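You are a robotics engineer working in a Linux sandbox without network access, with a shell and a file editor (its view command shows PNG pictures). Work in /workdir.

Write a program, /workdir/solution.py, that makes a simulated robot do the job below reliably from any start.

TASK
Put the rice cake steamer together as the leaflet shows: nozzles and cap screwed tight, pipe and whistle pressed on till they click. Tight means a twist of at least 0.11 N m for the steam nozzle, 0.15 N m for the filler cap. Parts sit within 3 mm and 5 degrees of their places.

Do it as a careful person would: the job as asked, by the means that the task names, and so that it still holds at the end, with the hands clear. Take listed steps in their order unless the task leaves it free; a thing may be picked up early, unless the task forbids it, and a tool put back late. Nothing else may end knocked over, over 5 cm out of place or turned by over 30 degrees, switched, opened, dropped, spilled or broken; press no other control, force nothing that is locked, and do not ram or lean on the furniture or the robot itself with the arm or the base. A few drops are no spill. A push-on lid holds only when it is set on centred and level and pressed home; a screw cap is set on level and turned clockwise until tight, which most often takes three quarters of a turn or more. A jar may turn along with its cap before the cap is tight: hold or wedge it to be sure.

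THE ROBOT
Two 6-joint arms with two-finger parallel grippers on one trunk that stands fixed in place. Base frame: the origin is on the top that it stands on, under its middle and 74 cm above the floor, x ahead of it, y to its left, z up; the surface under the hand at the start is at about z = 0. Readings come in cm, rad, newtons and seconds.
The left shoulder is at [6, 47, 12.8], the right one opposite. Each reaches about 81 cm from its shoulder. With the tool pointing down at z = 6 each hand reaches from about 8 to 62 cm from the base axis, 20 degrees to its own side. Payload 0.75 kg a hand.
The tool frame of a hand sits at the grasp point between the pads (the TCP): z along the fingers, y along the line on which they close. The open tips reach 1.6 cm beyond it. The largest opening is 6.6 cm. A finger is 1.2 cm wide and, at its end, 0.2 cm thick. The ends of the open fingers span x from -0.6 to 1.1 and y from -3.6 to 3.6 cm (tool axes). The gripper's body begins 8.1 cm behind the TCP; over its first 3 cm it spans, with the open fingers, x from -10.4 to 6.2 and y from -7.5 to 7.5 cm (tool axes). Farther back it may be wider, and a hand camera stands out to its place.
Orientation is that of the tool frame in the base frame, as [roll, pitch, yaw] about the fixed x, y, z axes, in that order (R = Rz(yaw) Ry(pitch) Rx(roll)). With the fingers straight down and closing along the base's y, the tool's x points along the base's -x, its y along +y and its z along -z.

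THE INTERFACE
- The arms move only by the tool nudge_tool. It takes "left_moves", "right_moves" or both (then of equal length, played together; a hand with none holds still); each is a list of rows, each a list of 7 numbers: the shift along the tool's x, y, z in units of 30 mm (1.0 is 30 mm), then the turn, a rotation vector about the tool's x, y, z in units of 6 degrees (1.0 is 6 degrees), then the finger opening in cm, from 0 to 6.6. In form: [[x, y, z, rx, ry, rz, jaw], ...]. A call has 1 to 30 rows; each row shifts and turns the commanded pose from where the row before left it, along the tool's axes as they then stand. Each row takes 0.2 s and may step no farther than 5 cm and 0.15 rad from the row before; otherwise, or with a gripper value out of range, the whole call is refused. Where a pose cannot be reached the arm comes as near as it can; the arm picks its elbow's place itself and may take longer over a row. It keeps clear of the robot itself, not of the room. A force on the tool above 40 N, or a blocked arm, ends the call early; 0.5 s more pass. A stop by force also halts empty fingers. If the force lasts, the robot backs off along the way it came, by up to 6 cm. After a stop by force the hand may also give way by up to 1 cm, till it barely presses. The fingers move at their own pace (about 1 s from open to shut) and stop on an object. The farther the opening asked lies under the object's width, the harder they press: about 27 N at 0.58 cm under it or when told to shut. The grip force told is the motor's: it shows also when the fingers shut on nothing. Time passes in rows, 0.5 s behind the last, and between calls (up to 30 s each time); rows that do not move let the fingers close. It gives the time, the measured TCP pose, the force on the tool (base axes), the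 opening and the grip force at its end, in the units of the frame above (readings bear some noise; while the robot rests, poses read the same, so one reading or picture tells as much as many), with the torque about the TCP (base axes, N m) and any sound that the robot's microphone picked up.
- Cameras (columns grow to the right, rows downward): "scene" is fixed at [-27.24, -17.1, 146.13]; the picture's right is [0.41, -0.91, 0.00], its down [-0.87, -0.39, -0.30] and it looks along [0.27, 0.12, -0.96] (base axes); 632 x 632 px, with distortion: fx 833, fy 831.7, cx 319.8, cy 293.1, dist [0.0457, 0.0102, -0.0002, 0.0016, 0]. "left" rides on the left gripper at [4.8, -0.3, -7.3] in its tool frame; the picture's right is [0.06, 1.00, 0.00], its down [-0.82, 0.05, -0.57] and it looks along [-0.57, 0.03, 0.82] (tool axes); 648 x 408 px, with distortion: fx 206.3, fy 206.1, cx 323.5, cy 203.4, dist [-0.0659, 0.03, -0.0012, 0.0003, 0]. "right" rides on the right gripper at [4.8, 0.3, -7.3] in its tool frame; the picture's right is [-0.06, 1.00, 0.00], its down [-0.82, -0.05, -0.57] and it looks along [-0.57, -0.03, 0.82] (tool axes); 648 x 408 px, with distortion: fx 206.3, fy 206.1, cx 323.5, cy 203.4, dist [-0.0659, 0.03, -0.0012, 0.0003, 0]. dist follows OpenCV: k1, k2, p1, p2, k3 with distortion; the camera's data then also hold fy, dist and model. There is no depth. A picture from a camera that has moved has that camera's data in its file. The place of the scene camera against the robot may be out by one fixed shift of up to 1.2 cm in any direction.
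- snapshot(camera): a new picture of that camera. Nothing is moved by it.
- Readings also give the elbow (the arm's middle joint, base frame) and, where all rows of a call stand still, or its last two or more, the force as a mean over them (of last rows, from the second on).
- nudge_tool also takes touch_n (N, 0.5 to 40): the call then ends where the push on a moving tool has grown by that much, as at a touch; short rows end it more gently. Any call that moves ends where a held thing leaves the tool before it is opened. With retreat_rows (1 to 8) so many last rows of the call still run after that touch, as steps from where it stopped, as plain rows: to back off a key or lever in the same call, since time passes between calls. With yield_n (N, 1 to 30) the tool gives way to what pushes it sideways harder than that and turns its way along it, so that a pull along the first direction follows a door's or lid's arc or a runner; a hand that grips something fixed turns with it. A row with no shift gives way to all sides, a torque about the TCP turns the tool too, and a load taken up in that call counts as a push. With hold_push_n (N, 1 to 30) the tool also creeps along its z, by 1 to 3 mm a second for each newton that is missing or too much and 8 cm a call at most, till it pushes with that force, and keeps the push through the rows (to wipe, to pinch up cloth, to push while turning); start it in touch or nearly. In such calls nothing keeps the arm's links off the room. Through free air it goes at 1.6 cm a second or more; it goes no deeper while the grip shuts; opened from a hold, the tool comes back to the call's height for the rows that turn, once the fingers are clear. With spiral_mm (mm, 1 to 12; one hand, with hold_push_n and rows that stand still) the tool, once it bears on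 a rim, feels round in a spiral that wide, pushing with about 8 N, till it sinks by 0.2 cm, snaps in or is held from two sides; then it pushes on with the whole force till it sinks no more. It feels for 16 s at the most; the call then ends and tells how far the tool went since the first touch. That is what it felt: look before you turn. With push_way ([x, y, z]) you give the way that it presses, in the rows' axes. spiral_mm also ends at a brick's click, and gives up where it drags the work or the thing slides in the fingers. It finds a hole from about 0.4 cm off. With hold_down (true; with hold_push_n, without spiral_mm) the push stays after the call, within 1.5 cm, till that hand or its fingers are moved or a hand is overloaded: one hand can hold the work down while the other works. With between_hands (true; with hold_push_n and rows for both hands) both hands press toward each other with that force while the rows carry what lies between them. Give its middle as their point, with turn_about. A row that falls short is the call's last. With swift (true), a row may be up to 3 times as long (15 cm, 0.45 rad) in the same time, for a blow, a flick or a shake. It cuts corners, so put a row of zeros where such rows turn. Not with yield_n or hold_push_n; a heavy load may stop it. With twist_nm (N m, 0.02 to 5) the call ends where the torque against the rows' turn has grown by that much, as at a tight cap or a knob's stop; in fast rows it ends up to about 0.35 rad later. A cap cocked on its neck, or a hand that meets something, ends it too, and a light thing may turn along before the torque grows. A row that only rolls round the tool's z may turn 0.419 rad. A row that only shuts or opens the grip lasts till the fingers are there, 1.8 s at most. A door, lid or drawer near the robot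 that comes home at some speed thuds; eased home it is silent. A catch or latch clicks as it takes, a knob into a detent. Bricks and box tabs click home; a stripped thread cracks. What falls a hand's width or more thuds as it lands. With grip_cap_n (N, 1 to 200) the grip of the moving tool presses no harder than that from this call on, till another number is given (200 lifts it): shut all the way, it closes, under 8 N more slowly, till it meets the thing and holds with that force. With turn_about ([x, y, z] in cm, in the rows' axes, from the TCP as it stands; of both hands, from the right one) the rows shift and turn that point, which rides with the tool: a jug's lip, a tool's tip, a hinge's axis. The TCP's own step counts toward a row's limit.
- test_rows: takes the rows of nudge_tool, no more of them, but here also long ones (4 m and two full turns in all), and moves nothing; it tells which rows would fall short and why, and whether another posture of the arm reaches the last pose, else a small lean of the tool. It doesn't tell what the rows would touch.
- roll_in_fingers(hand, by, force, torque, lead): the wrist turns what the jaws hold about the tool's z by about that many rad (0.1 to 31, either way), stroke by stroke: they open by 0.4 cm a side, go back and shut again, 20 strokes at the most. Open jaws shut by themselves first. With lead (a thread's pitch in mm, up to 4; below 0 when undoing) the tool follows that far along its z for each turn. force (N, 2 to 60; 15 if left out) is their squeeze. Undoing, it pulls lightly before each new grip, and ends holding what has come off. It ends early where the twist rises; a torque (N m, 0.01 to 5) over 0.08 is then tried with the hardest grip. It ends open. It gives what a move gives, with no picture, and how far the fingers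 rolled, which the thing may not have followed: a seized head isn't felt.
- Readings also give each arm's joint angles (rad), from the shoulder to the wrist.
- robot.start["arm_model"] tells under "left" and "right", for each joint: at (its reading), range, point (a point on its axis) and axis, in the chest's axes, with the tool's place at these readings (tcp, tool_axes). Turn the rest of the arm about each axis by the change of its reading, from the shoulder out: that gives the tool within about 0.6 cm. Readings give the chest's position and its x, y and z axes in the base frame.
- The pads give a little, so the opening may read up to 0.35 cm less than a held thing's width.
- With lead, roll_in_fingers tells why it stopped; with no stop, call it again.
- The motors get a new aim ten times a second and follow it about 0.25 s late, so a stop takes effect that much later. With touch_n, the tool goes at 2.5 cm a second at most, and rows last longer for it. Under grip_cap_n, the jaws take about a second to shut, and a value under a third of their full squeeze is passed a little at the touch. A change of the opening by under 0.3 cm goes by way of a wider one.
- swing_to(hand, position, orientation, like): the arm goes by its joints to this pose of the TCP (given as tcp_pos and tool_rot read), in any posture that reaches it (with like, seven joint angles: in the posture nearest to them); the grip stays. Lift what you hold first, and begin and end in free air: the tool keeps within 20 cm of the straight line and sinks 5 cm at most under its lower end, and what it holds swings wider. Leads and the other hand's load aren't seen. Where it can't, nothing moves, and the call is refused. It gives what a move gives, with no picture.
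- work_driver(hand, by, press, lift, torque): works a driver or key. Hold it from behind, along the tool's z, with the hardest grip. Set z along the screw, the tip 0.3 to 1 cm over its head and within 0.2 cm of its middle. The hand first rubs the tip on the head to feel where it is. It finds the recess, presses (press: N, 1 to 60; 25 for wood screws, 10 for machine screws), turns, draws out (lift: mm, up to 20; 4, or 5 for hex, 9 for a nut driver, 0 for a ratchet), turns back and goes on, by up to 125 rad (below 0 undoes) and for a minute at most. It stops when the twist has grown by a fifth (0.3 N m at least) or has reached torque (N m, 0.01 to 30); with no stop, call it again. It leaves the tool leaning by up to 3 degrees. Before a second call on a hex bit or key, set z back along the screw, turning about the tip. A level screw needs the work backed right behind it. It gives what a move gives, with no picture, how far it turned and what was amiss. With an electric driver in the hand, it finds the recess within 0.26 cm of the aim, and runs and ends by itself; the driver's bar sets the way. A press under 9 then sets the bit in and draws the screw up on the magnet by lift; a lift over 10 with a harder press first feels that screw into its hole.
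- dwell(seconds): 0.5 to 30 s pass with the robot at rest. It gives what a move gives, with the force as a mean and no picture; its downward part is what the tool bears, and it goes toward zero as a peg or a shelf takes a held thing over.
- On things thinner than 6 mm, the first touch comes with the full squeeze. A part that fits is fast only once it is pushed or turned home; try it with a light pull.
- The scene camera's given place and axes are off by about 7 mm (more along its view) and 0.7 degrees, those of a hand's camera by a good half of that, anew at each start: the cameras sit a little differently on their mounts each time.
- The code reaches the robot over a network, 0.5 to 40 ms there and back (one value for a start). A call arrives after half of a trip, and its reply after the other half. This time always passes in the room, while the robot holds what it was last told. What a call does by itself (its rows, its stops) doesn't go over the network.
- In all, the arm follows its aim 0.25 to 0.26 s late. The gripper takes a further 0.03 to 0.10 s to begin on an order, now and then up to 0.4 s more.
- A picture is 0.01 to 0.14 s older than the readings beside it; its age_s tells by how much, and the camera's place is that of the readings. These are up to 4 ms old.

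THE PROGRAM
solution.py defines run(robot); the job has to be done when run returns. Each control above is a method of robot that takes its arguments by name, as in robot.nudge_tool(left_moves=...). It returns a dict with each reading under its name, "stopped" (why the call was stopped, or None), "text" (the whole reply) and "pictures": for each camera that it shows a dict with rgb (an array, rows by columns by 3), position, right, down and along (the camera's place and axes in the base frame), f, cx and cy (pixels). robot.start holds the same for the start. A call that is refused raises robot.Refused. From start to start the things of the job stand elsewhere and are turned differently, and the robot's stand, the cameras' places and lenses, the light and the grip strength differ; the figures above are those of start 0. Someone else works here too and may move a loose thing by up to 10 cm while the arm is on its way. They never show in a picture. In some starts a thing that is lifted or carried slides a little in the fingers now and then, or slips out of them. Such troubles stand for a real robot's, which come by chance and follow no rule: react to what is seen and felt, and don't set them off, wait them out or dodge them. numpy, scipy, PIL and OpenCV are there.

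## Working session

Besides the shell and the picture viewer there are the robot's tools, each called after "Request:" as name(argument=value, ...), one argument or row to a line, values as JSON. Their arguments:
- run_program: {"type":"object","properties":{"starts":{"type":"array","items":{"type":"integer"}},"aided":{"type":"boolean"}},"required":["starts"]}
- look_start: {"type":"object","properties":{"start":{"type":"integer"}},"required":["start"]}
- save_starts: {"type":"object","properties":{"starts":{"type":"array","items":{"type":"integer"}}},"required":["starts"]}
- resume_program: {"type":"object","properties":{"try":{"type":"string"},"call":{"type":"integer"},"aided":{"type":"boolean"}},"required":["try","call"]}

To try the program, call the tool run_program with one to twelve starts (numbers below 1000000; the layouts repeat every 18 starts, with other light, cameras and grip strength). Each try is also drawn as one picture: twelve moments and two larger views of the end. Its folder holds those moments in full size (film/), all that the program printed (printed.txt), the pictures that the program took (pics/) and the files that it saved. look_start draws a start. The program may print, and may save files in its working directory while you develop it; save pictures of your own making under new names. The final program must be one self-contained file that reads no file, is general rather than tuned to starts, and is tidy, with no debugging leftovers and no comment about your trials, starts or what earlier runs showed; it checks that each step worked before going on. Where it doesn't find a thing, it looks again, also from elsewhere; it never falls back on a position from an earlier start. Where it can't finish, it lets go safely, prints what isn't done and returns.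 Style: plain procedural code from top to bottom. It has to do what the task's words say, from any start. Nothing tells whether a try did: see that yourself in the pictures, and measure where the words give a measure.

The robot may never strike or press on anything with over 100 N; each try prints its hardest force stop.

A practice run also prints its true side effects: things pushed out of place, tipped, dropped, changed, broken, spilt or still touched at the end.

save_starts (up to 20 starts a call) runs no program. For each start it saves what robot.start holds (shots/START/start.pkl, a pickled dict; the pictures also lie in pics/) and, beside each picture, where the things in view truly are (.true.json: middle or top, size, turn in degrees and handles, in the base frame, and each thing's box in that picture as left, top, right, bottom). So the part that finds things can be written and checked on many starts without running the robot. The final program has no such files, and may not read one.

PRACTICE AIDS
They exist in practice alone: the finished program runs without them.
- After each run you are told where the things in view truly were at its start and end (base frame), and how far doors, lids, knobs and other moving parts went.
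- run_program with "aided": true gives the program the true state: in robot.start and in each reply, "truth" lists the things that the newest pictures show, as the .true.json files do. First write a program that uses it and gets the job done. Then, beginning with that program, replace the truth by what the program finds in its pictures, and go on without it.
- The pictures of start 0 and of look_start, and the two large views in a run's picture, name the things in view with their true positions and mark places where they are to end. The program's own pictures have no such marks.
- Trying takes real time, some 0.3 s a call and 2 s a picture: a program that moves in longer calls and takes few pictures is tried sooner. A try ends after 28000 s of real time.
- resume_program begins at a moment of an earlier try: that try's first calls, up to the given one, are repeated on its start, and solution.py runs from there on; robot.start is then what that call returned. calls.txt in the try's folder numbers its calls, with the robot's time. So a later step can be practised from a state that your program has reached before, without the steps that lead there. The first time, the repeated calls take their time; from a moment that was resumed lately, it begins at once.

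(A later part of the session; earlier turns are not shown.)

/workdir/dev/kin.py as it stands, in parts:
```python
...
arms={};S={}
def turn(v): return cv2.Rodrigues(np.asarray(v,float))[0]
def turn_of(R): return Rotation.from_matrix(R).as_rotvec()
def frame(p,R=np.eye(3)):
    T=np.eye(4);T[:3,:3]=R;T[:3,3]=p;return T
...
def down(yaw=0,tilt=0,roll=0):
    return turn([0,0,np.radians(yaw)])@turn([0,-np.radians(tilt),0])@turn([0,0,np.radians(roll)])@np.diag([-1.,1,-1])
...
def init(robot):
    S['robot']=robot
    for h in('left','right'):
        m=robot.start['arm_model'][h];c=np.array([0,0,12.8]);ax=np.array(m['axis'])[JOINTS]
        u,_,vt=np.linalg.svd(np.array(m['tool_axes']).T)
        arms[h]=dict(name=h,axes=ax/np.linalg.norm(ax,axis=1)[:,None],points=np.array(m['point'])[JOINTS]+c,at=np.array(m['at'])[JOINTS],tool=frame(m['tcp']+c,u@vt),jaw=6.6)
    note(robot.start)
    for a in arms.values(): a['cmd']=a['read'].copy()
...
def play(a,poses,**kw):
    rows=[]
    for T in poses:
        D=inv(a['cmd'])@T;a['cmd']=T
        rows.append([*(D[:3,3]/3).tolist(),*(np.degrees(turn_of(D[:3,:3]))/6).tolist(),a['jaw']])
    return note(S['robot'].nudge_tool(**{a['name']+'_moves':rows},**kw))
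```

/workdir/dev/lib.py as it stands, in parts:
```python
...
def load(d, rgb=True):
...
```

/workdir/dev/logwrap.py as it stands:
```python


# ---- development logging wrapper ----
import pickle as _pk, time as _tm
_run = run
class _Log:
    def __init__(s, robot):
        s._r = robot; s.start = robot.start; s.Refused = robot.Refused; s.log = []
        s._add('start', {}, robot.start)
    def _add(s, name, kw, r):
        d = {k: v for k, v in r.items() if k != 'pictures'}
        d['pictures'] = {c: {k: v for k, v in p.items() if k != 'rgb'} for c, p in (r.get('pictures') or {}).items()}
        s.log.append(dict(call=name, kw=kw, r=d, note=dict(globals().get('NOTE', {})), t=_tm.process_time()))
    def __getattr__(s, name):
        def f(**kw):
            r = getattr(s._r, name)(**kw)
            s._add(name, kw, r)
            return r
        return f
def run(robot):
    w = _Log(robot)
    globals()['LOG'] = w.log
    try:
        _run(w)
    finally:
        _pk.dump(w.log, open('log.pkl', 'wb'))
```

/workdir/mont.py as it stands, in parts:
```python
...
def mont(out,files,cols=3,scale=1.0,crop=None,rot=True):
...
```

View /workdir/v/m.png

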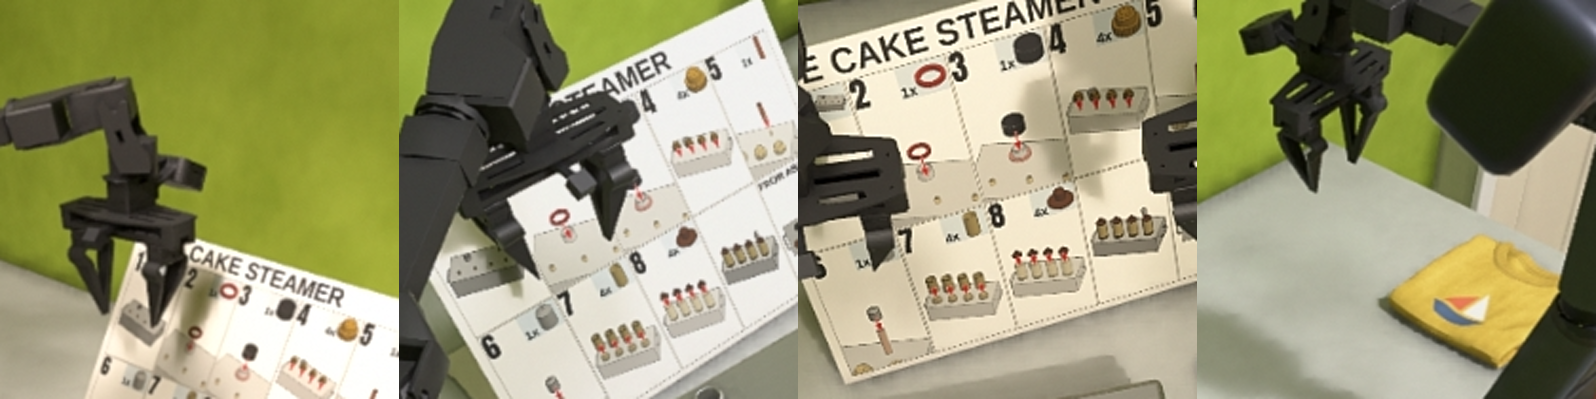

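```bash
cd /workdir; cat > dev/e5.py <<'E'
def line(a,T,**kw):
    A=a['cmd'];v=turn_of(A[:3,:3].T@T[:3,:3]);d=T[:3,3]-A[:3,3];n=int(max(1,np.ceil(np.linalg.norm(d)/2.5),np.ceil(np.linalg.norm(v)/.14)))
    P=[frame(A[:3,3]+d*k/n,A[:3,:3]@turn(v*k/n)) for k in range(1,n+1)]+[T]
    for k in range(0,n+1,30): r=play(a,P[k:k+30],**kw)
    if r['stopped']: print(r['stopped'])
    return r
def run(robot):
    init(robot)
    for h,s in (('right',1),('left',-1)):
        a=arms[h];T=a['cmd'].copy();T[2,3]=max(32,T[2,3]);line(a,T);line(a,frame([24,-s*34,30],down(s*30)))
    for h,s in (('right',1),('left',-1)):
        a=arms[h]
        V=[([25,-29,24],0,0),([17,-29,17],10,0),([16,-22,18],90,0),([8,-26,17],140,0),([20,-30,17],60,25),([17,-4,22],90,0),([16,2,19],80,0),([19,0,19],45,0),([17,-5,19],0,0),([18,-5,19],135,10),([15,0,19],90,25)]
        for k,(p,y,t) in enumerate(V):
            line(a,frame(np.array(p)*[1,s,1],down(s*y,t)))
            robot.snapshot(camera=h)
        line(a,frame([22,-s*32,26],down(s*45)))
E
cat dev/kin.py dev/e5.py dev/logwrap.py > solution.py; python3 - <<'E'
from dev.lib import *
for i in range(18):
    s=pickle.load(open(f'shots/{i}/start.pkl','rb'))
    print(i,s['left_tcp_pos'],np.degrees(s['left_tool_rot']).round(),s['right_tcp_pos'],np.degrees(s['right_tool_rot']).round(),s['left_grip_width'])
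E
```

```text
0 [30.06, 46.98, 32.65] [-180.   -0. -180.] [30.06, -46.99, 32.36] [-180.   -0. -180.] 6.61
1 [33.02, 12.94, 25.04] [179.  -0. 180.] [39.66, -46.95, 24.71] [-180.   -1.  180.] 6.58
2 [33.0, 12.96, 24.99] [179.  -0. 180.] [30.27, -18.47, 25.08] [-180.   -0. -180.] 6.62
3 [32.8, 13.39, 25.0] [180.  -0. 180.] [39.61, -46.95, 24.43] [-180.   -1.  180.] 6.63
4 [33.99, 10.05, 24.98] [179.  -1. 180.] [39.61, -47.04, 24.61] [ 180.   -1. -180.] 6.62
5 [27.79, 8.36, 27.23] [ 180.   -0. -180.] [31.32, -16.59, 25.0] [-179.   -0. -180.] 6.62
6 [39.67, 46.94, 29.57] [ 180.   -1. -180.] [32.31, -34.66, 30.06] [-180.   -0.  180.] 6.59
7 [34.0, 9.98, 24.91] [ 179.   -1. -180.] [39.62, -47.06, 24.36] [180.  -1. 180.] 6.58
8 [34.65, 7.5, 24.87] [179.  -1. 180.] [35.15, -22.73, 25.1] [-180.   -0. -180.] 6.59
9 [34.29, 9.03, 25.0] [179.  -0. 180.] [39.62, -46.96, 24.49] [-180.   -1. -180.] 6.59
10 [34.51, 8.02, 24.92] [179.  -0. 180.] [39.64, -46.94, 24.75] [-180.   -1.  180.] 6.62
11 [30.03, 46.95, 32.65] [ 180.   -0. -180.] [30.02, -46.98, 32.27] [ 180.   -0. -180.] 6.57
12 [29.01, 1.36, 24.88] [179.  -0. 180.] [36.79, -31.76, 25.12] [-180.   -1. -180.] 6.6
13 [34.05, 9.92, 24.96] [179.  -0. 180.] [39.66, -47.09, 24.31] [-180.   -1. -180.] 6.59
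14 [33.04, 12.93, 24.95] [ 179.   -1. -180.] [29.43, -19.73, 29.2] [-180.   -0. -180.] 6.61
15 [33.59, 11.32, 24.94] [179.  -1. 180.] [39.56, -46.98, 24.44] [-180.   -1.  180.] 6.58
16 [39.6, 46.98, 24.94] [ 180.   -1. -180.] [39.17, -38.47, 25.15] [-180.   -0. -180.] 6.59
17 [34.78, 6.85, 24.87] [179.  -0. 180.] [39.63, -46.95, 24.51] [-180.   -0.  180.] 6.61
```

Request:
run_program(
  starts=[2,3,4,6,8,11,13,15],
  aided=true,
)

```text
start 2: the program ran to its end; ended at 65 s after 50 calls; force stops 0; side effects: none; picture: runs/007_start2/film.png
truly, at the start (base frame, cm): boiler middle [17.7, 2.1, 5.1], turned -90.0 degrees; bamboo mould middle [27.6, 33.4, 4.3], turned 85.0 degrees; mould lid middle [26.9, 25.4, 2.4], turned 85.0 degrees; bamboo mould middle [20.3, 34.1, 4.3], turned 85.0 degrees; mould lid middle [19.5, 26.1, 2.4], turned 85.0 degrees; bamboo mould middle [12.9, 34.8, 4.3], turned 85.0 degrees; mould lid middle [12.2, 26.8, 2.4], turned 85.0 degrees; bamboo mould middle [6.8, 33.2, 4.3], turned 78.0 degrees; mould lid middle [4.8, 27.5, 2.4], turned 85.0 degrees; sealing ring middle [3.7, -28.5, 1.9], turned 90.0 degrees; steam nozzle middle [25.9, -20.5, 2.1], turned 90.0 degrees; steam nozzle middle [18.5, -20.5, 2.1], turned 90.0 degrees; steam nozzle middle [11.1, -20.5, 2.1], turned 90.0 degrees; steam nozzle middle [3.7, -20.5, 2.1], turned 90.0 degrees; filler cap middle [11.1, -28.5, 1.8], turned 90.0 degrees; whistle pipe middle [25.9, -28.5, 4.1], turned 90.0 degrees
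truly, at the end (base frame, cm): boiler middle [17.7, 2.1, 5.1], turned -90.0 degrees; bamboo mould middle [27.6, 33.4, 4.3], turned 85.0 degrees; mould lid middle [26.9, 25.4, 2.4], turned 85.0 degrees; bamboo mould middle [20.3, 34.1, 4.3], turned 85.0 degrees; mould lid middle [19.5, 26.1, 2.4], turned 85.0 degrees; bamboo mould middle [12.9, 34.8, 4.3], turned 85.0 degrees; mould lid middle [12.2, 26.8, 2.4], turned 85.0 degrees; bamboo mould middle [6.8, 33.2, 4.3], turned 78.0 degrees; mould lid middle [4.8, 27.5, 2.4], turned 85.0 degrees; sealing ring middle [3.7, -28.5, 1.9], turned 90.0 degrees; steam nozzle middle [25.9, -20.5, 2.1], turned 90.0 degrees; steam nozzle middle [18.5, -20.5, 2.1], turned 90.0 degrees; steam nozzle middle [11.1, -20.5, 2.1], turned 90.0 degrees; steam nozzle middle [3.7, -20.5, 2.1], turned 90.0 degrees; filler cap middle [11.1, -28.5, 1.8], turned 90.0 degrees; whistle pipe middle [25.9, -28.5, 4.1], turned 90.0 degrees

start 3: the program ran to its end; ended at 66 s after 50 calls; force stops 0; side effects: none; picture: runs/007_start3/film.png
truly, at the start (base frame, cm): boiler middle [16.7, 2.5, 5.1], turned -84.0 degrees; bamboo mould middle [26.2, 34.8, 4.3], turned 89.0 degrees; mould lid middle [26.1, 26.8, 2.4], turned 89.0 degrees; bamboo mould middle [18.8, 34.9, 4.3], turned 89.0 degrees; mould lid middle [18.7, 26.9, 2.4], turned 89.0 degrees; bamboo mould middle [11.4, 35.0, 4.3], turned 89.0 degrees; mould lid middle [11.3, 27.0, 2.4], turned 89.0 degrees; bamboo mould middle [4.8, 33.0, 4.3], turned 73.0 degrees; mould lid middle [3.9, 27.2, 2.4], turned 89.0 degrees; sealing ring middle [3.7, -28.5, 1.9], turned 90.0 degrees; steam nozzle middle [25.9, -20.5, 2.1], turned 90.0 degrees; steam nozzle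 middle [18.5, -20.5, 2.1], turned 90.0 degrees; steam nozzle middle [11.1, -20.5, 2.1], turned 90.0 degrees; steam nozzle middle [3.7, -20.5, 2.1], turned 90.0 degrees; filler cap middle [11.1, -28.5, 1.8], turned 90.0 degrees; whistle pipe middle [25.9, -28.5, 4.1], turned 90.0 degrees
truly, at the end (base frame, cm): boiler middle [16.7, 2.5, 5.1], turned -84.0 degrees; bamboo mould middle [26.2, 34.8, 4.3], turned 89.0 degrees; mould lid middle [26.1, 26.8, 2.4], turned 89.0 degrees; bamboo mould middle [18.8, 34.9, 4.3], turned 89.0 degrees; mould lid middle [18.7, 26.9, 2.4], turned 89.0 degrees; bamboo mould middle [11.4, 35.0, 4.3], turned 89.0 degrees; mould lid middle [11.3, 27.0, 2.4], turned 89.0 degrees; bamboo mould middle [4.8, 33.0, 4.3], turned 73.0 degrees; mould lid middle [3.9, 27.2, 2.4], turned 89.0 degrees; sealing ring middle [3.7, -28.5, 1.9], turned 90.0 degrees; steam nozzle middle [25.9, -20.5, 2.1], turned 90.0 degrees; steam nozzle middle [18.5, -20.5, 2.1], turned 90.0 degrees; steam nozzle middle [11.1, -20.5, 2.1], turned 90.0 degrees; steam nozzle middle [3.7, -20.5, 2.1], turned 90.0 degrees; filler cap middle [11.1, -28.5, 1.8], turned 90.0 degrees; whistle pipe middle [25.9, -28.5, 4.1], turned 90.0 degrees

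start 4: the program ran to its end; ended at 65 s after 50 calls; force stops 0; side effects: none; picture: runs/007_start4/film.png
truly, at the start (base frame, cm): boiler middle [15.0, 3.3, 5.1], turned -85.0 degrees; bamboo mould middle [28.7, 35.9, 4.3], turned 91.0 degrees; mould lid middle [28.8, 27.9, 2.4], turned 91.0 degrees; bamboo mould middle [21.3, 35.9, 4.3], turned 91.0 degrees; mould lid middle [21.4, 27.9, 2.4], turned 91.0 degrees; bamboo mould middle [13.9, 35.8, 4.3], turned 91.0 degrees; mould lid middle [14.0, 27.8, 2.4], turned 91.0 degrees; bamboo mould middle [8.3, 33.6, 4.3], turned 87.0 degrees; mould lid middle [6.6, 27.7, 2.4], turned 91.0 degrees; sealing ring middle [6.6, -30.6, 1.9], turned 98.0 degrees; steam nozzle middle [27.5, -19.6, 2.1], turned 98.0 degrees; steam nozzle middle [20.2, -20.6, 2.1], turned 98.0 degrees; steam nozzle middle [12.8, -21.7, 2.1], turned 98.0 degrees; steam nozzle middle [5.5, -22.7, 2.1], turned 98.0 degrees; filler cap middle [14.0, -29.6, 1.8], turned 98.0 degrees; whistle pipe middle [28.6, -27.5, 4.1], turned 98.0 degrees
truly, at the end (base frame, cm): boiler middle [15.0, 3.3, 5.1], turned -85.0 degrees; bamboo mould middle [28.7, 35.9, 4.3], turned 91.0 degrees; mould lid middle [28.8, 27.9, 2.4], turned 91.0 degrees; bamboo mould middle [21.3, 35.9, 4.3], turned 91.0 degrees; mould lid middle [21.4, 27.9, 2.4], turned 91.0 degrees; bamboo mould middle [13.9, 35.8, 4.3], turned 91.0 degrees; mould lid middle [14.0, 27.8, 2.4], turned 91.0 degrees; bamboo mould middle [8.3, 33.6, 4.3], turned 87.0 degrees; mould lid middle [6.6, 27.7, 2.4], turned 91.0 degrees; sealing ring middle [6.6, -30.6, 1.9], turned 98.0 degrees; steam nozzle middle [27.5, -19.6, 2.1], turned 98.0 degrees; steam nozzle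 middle [20.2, -20.6, 2.1], turned 98.0 degrees; steam nozzle middle [12.8, -21.7, 2.1], turned 98.0 degrees; steam nozzle middle [5.5, -22.7, 2.1], turned 98.0 degrees; filler cap middle [14.0, -29.6, 1.8], turned 98.0 degrees; whistle pipe middle [28.6, -27.5, 4.1], turned 98.0 degrees

start 6: the program ran to its end; ended at 63 s after 50 calls; force stops 0; side effects: none; picture: runs/007_start6/film.png
truly, at the start (base frame, cm): boiler middle [16.2, -1.8, 5.1], turned -84.0 degrees; bamboo mould middle [27.7, 29.8, 4.3], turned 81.0 degrees; mould lid middle [26.4, 21.9, 2.4], turned 81.0 degrees; bamboo mould middle [20.4, 31.0, 4.3], turned 81.0 degrees; mould lid middle [19.1, 23.1, 2.4], turned 81.0 degrees; bamboo mould middle [13.1, 32.2, 4.3], turned 81.0 degrees; mould lid middle [11.8, 24.3, 2.4], turned 81.0 degrees; bamboo mould middle [5.8, 33.4, 4.3], turned 81.0 degrees; mould lid middle [4.5, 25.5, 2.4], turned 81.0 degrees; sealing ring middle [3.7, -33.5, 1.9], turned 90.0 degrees; steam nozzle middle [25.9, -25.5, 2.1], turned 90.0 degrees; steam nozzle middle [18.5, -25.5, 2.1], turned 90.0 degrees; steam nozzle middle [11.1, -25.5, 2.1], turned 90.0 degrees; steam nozzle middle [3.7, -25.5, 2.1], turned 90.0 degrees; filler cap middle [11.1, -33.5, 1.8], turned 90.0 degrees; whistle pipe middle [25.9, -33.5, 4.1], turned 90.0 degrees
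truly, at the end (base frame, cm): boiler middle [16.2, -1.8, 5.1], turned -84.0 degrees; bamboo mould middle [27.7, 29.8, 4.3], turned 81.0 degrees; mould lid middle [26.4, 21.9, 2.4], turned 81.0 degrees; bamboo mould middle [20.4, 31.0, 4.3], turned 81.0 degrees; mould lid middle [19.1, 23.1, 2.4], turned 81.0 degrees; bamboo mould middle [13.1, 32.2, 4.3], turned 81.0 degrees; mould lid middle [11.8, 24.3, 2.4], turned 81.0 degrees; bamboo mould middle [5.8, 33.4, 4.3], turned 81.0 degrees; mould lid middle [4.5, 25.5, 2.4], turned 81.0 degrees; sealing ring middle [3.7, -33.5, 1.9], turned 90.0 degrees; steam nozzle middle [25.9, -25.5, 2.1], turned 90.0 degrees; steam nozzle middle [18.5, -25.5, 2.1], turned 90.0 degrees; steam nozzle middle [11.1, -25.5, 2.1], turned 90.0 degrees; steam nozzle middle [3.7, -25.5, 2.1], turned 90.0 degrees; filler cap middle [11.1, -33.5, 1.8], turned 90.0 degrees; whistle pipe middle [25.9, -33.5, 4.1], turned 90.0 degrees

start 8: the program ran to its end; ended at 65 s after 50 calls; force stops 0; side effects: none; picture: runs/007_start8/film.png
truly, at the start (base frame, cm): boiler middle [14.1, 2.0, 5.1], turned -88.0 degrees; bamboo mould middle [24.4, 32.8, 4.3], turned 89.0 degrees; mould lid middle [24.3, 24.8, 2.4], turned 89.0 degrees; bamboo mould middle [17.0, 32.9, 4.3], turned 89.0 degrees; mould lid middle [16.9, 24.9, 2.4], turned 89.0 degrees; bamboo mould middle [9.6, 33.0, 4.3], turned 89.0 degrees; mould lid middle [9.5, 25.0, 2.4], turned 89.0 degrees; bamboo mould middle [2.2, 33.1, 4.3], turned 89.0 degrees; mould lid middle [2.1, 25.1, 2.4], turned 89.0 degrees; sealing ring middle [5.4, -29.4, 1.9], turned 88.0 degrees; steam nozzle middle [27.9, -22.3, 2.1], turned 88.0 degrees; steam nozzle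 middle [20.5, -22.0, 2.1], turned 88.0 degrees; steam nozzle middle [13.1, -21.7, 2.1], turned 88.0 degrees; steam nozzle middle [5.8, -21.4, 2.1], turned 88.0 degrees; filler cap middle [12.8, -29.7, 1.8], turned 88.0 degrees; whistle pipe middle [27.6, -30.3, 4.1], turned 88.0 degrees
truly, at the end (base frame, cm): boiler middle [14.1, 2.0, 5.1], turned -88.0 degrees; bamboo mould middle [24.4, 32.8, 4.3], turned 89.0 degrees; mould lid middle [24.3, 24.8, 2.4], turned 89.0 degrees; bamboo mould middle [17.0, 32.9, 4.3], turned 89.0 degrees; mould lid middle [16.9, 24.9, 2.4], turned 89.0 degrees; bamboo mould middle [9.6, 33.0, 4.3], turned 89.0 degrees; mould lid middle [9.5, 25.0, 2.4], turned 89.0 degrees; bamboo mould middle [2.2, 33.1, 4.3], turned 89.0 degrees; mould lid middle [2.1, 25.1, 2.4], turned 89.0 degrees; sealing ring middle [5.4, -29.4, 1.9], turned 88.0 degrees; steam nozzle middle [27.9, -22.3, 2.1], turned 88.0 degrees; steam nozzle middle [20.5, -22.0, 2.1], turned 88.0 degrees; steam nozzle middle [13.1, -21.7, 2.1], turned 88.0 degrees; steam nozzle middle [5.8, -21.4, 2.1], turned 88.0 degrees; filler cap middle [12.8, -29.7, 1.8], turned 88.0 degrees; whistle pipe middle [27.6, -30.3, 4.1], turned 88.0 degrees

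start 11: the program ran to its end; ended at 64 s after 50 calls; force stops 0; side effects: none; picture: runs/007_start11/film.png
truly, at the start (base frame, cm): boiler middle [16.3, -1.3, 5.1], turned -94.0 degrees; bamboo mould middle [28.2, 30.6, 4.3], turned 82.0 degrees; mould lid middle [27.0, 22.6, 2.4], turned 82.0 degrees; bamboo mould middle [20.8, 31.6, 4.3], turned 82.0 degrees; mould lid middle [19.7, 23.7, 2.4], turned 82.0 degrees; bamboo mould middle [13.5, 32.6, 4.3], turned 82.0 degrees; mould lid middle [12.4, 24.7, 2.4], turned 82.0 degrees; bamboo mould middle [6.2, 33.7, 4.3], turned 82.0 degrees; mould lid middle [5.1, 25.8, 2.4], turned 82.0 degrees; sealing ring middle [6.3, -34.1, 1.9], turned 91.0 degrees; steam nozzle middle [28.3, -25.7, 2.1], turned 91.0 degrees; steam nozzle middle [20.9, -25.8, 2.1], turned 91.0 degrees; steam nozzle middle [13.5, -26.0, 2.1], turned 91.0 degrees; steam nozzle middle [6.1, -26.1, 2.1], turned 91.0 degrees; filler cap middle [13.7, -34.0, 1.8], turned 91.0 degrees; whistle pipe middle [28.4, -33.7, 4.1], turned 91.0 degrees
truly, at the end (base frame, cm): boiler middle [16.3, -1.3, 5.1], turned -94.0 degrees; bamboo mould middle [28.2, 30.6, 4.3], turned 82.0 degrees; mould lid middle [27.0, 22.6, 2.4], turned 82.0 degrees; bamboo mould middle [20.8, 31.6, 4.3], turned 82.0 degrees; mould lid middle [19.7, 23.7, 2.4], turned 82.0 degrees; bamboo mould middle [13.5, 32.6, 4.3], turned 82.0 degrees; mould lid middle [12.4, 24.7, 2.4], turned 82.0 degrees; bamboo mould middle [6.2, 33.7, 4.3], turned 82.0 degrees; mould lid middle [5.1, 25.8, 2.4], turned 82.0 degrees; sealing ring middle [6.3, -34.1, 1.9], turned 91.0 degrees; steam nozzle middle [28.3, -25.7, 2.1], turned 91.0 degrees; steam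 nozzle middle [20.9, -25.8, 2.1], turned 91.0 degrees; steam nozzle middle [13.5, -26.0, 2.1], turned 91.0 degrees; steam nozzle middle [6.1, -26.1, 2.1], turned 91.0 degrees; filler cap middle [13.7, -34.0, 1.8], turned 91.0 degrees; whistle pipe middle [28.4, -33.7, 4.1], turned 91.0 degrees

start 13: the program ran to its end; ended at 67 s after 50 calls; force stops 0; side effects: none; picture: runs/007_start13/film.png
truly, at the start (base frame, cm): boiler middle [16.2, 3.9, 5.1], turned -95.0 degrees; bamboo mould middle [27.3, 35.9, 4.3], turned 92.0 degrees; mould lid middle [27.6, 27.9, 2.4], turned 92.0 degrees; bamboo mould middle [19.9, 35.6, 4.3], turned 92.0 degrees; mould lid middle [20.2, 27.6, 2.4], turned 92.0 degrees; bamboo mould middle [12.5, 35.3, 4.3], turned 92.0 degrees; mould lid middle [12.8, 27.4, 2.4], turned 92.0 degrees; bamboo mould middle [5.7, 33.8, 4.3], turned 78.0 degrees; mould lid middle [5.4, 27.1, 2.4], turned 92.0 degrees; sealing ring middle [5.1, -28.5, 1.9], turned 86.0 degrees; steam nozzle middle [27.8, -22.0, 2.1], turned 86.0 degrees; steam nozzle middle [20.4, -21.5, 2.1], turned 86.0 degrees; steam nozzle middle [13.0, -21.0, 2.1], turned 86.0 degrees; steam nozzle middle [5.6, -20.5, 2.1], turned 86.0 degrees; filler cap middle [12.5, -29.0, 1.8], turned 86.0 degrees; whistle pipe middle [27.2, -30.0, 4.1], turned 86.0 degrees
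truly, at the end (base frame, cm): boiler middle [16.2, 3.9, 5.1], turned -95.0 degrees; bamboo mould middle [27.3, 35.9, 4.3], turned 92.0 degrees; mould lid middle [27.6, 27.9, 2.4], turned 92.0 degrees; bamboo mould middle [19.9, 35.6, 4.3], turned 92.0 degrees; mould lid middle [20.2, 27.6, 2.4], turned 92.0 degrees; bamboo mould middle [12.5, 35.3, 4.3], turned 92.0 degrees; mould lid middle [12.8, 27.4, 2.4], turned 92.0 degrees; bamboo mould middle [5.7, 33.8, 4.3], turned 78.0 degrees; mould lid middle [5.4, 27.1, 2.4], turned 92.0 degrees; sealing ring middle [5.1, -28.5, 1.9], turned 86.0 degrees; steam nozzle middle [27.8, -22.0, 2.1], turned 86.0 degrees; steam nozzle middle [20.4, -21.5, 2.1], turned 86.0 degrees; steam nozzle middle [13.0, -21.0, 2.1], turned 86.0 degrees; steam nozzle middle [5.6, -20.5, 2.1], turned 86.0 degrees; filler cap middle [12.5, -29.0, 1.8], turned 86.0 degrees; whistle pipe middle [27.2, -30.0, 4.1], turned 86.0 degrees

start 15: the program ran to its end; ended at 65 s after 50 calls; force stops 0; side effects: none; picture: runs/007_start15/film.png
truly, at the start (base frame, cm): boiler middle [16.1, 3.4, 5.1], turned -100.0 degrees; bamboo mould middle [27.2, 36.0, 4.3], turned 91.0 degrees; mould lid middle [27.3, 28.0, 2.4], turned 91.0 degrees; bamboo mould middle [19.8, 35.9, 4.3], turned 91.0 degrees; mould lid middle [19.9, 27.9, 2.4], turned 91.0 degrees; bamboo mould middle [12.4, 35.8, 4.3], turned 91.0 degrees; mould lid middle [12.5, 27.8, 2.4], turned 91.0 degrees; bamboo mould middle [6.2, 32.8, 4.3], turned 69.0 degrees; mould lid middle [5.1, 27.6, 2.4], turned 91.0 degrees; sealing ring middle [4.4, -28.4, 1.9], turned 87.0 degrees; steam nozzle middle [26.9, -21.5, 2.1], turned 87.0 degrees; steam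 nozzle middle [19.5, -21.1, 2.1], turned 87.0 degrees; steam nozzle middle [12.1, -20.8, 2.1], turned 87.0 degrees; steam nozzle middle [4.7, -20.4, 2.1], turned 87.0 degrees; filler cap middle [11.8, -28.8, 1.8], turned 87.0 degrees; whistle pipe middle [26.5, -29.5, 4.1], turned 87.0 degrees
truly, at the end (base frame, cm): boiler middle [16.1, 3.4, 5.1], turned -100.0 degrees; bamboo mould middle [27.2, 36.0, 4.3], turned 91.0 degrees; mould lid middle [27.3, 28.0, 2.4], turned 91.0 degrees; bamboo mould middle [19.8, 35.9, 4.3], turned 91.0 degrees; mould lid middle [19.9, 27.9, 2.4], turned 91.0 degrees; bamboo mould middle [12.4, 35.8, 4.3], turned 91.0 degrees; mould lid middle [12.5, 27.8, 2.4], turned 91.0 degrees; bamboo mould middle [6.2, 32.8, 4.3], turned 69.0 degrees; mould lid middle [5.1, 27.6, 2.4], turned 91.0 degrees; sealing ring middle [4.4, -28.4, 1.9], turned 87.0 degrees; steam nozzle middle [26.9, -21.5, 2.1], turned 87.0 degrees; steam nozzle middle [19.5, -21.1, 2.1], turned 87.0 degrees; steam nozzle middle [12.1, -20.8, 2.1], turned 87.0 degrees; steam nozzle middle [4.7, -20.4, 2.1], turned 87.0 degrees; filler cap middle [11.8, -28.8, 1.8], turned 87.0 degrees; whistle pipe middle [26.5, -29.5, 4.1], turned 87.0 degrees
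```

```bash
cd /workdir; python3 - <<'E'
from dev.lib import *
for i in range(18):
    T=json.load(open(f'shots/{i}/pics/000_scene.true.json'))['things']
    print(i,[(t['name'],t['tilt'],t['foot_top_z']) for t in T if t['tilt'] or (t['name'].startswith('bamboo') and t['foot_top_z'][0]!=.8)],end=' ')
F=[]
for s in (2,3,4,6,8,11,13,15):
    r=sorted(glob.glob(f'runs/007_start{s}/pics/*_right.png'));l=sorted(glob.glob(f'runs/007_start{s}/pics/*_left.png'))
    F+=[r[3],r[7],l[3],l[9]]
mont('v/m.png',F,4,.62,(60,0,590,260))
E
```

```text
0 [] 1 [] 2 [] 3 [] 4 [] 5 [] 6 [] 7 [] 8 [] 9 [] 10 [] 11 [] 12 [] 13 [] 14 [] 15 [] 16 [] 17 [] 
```

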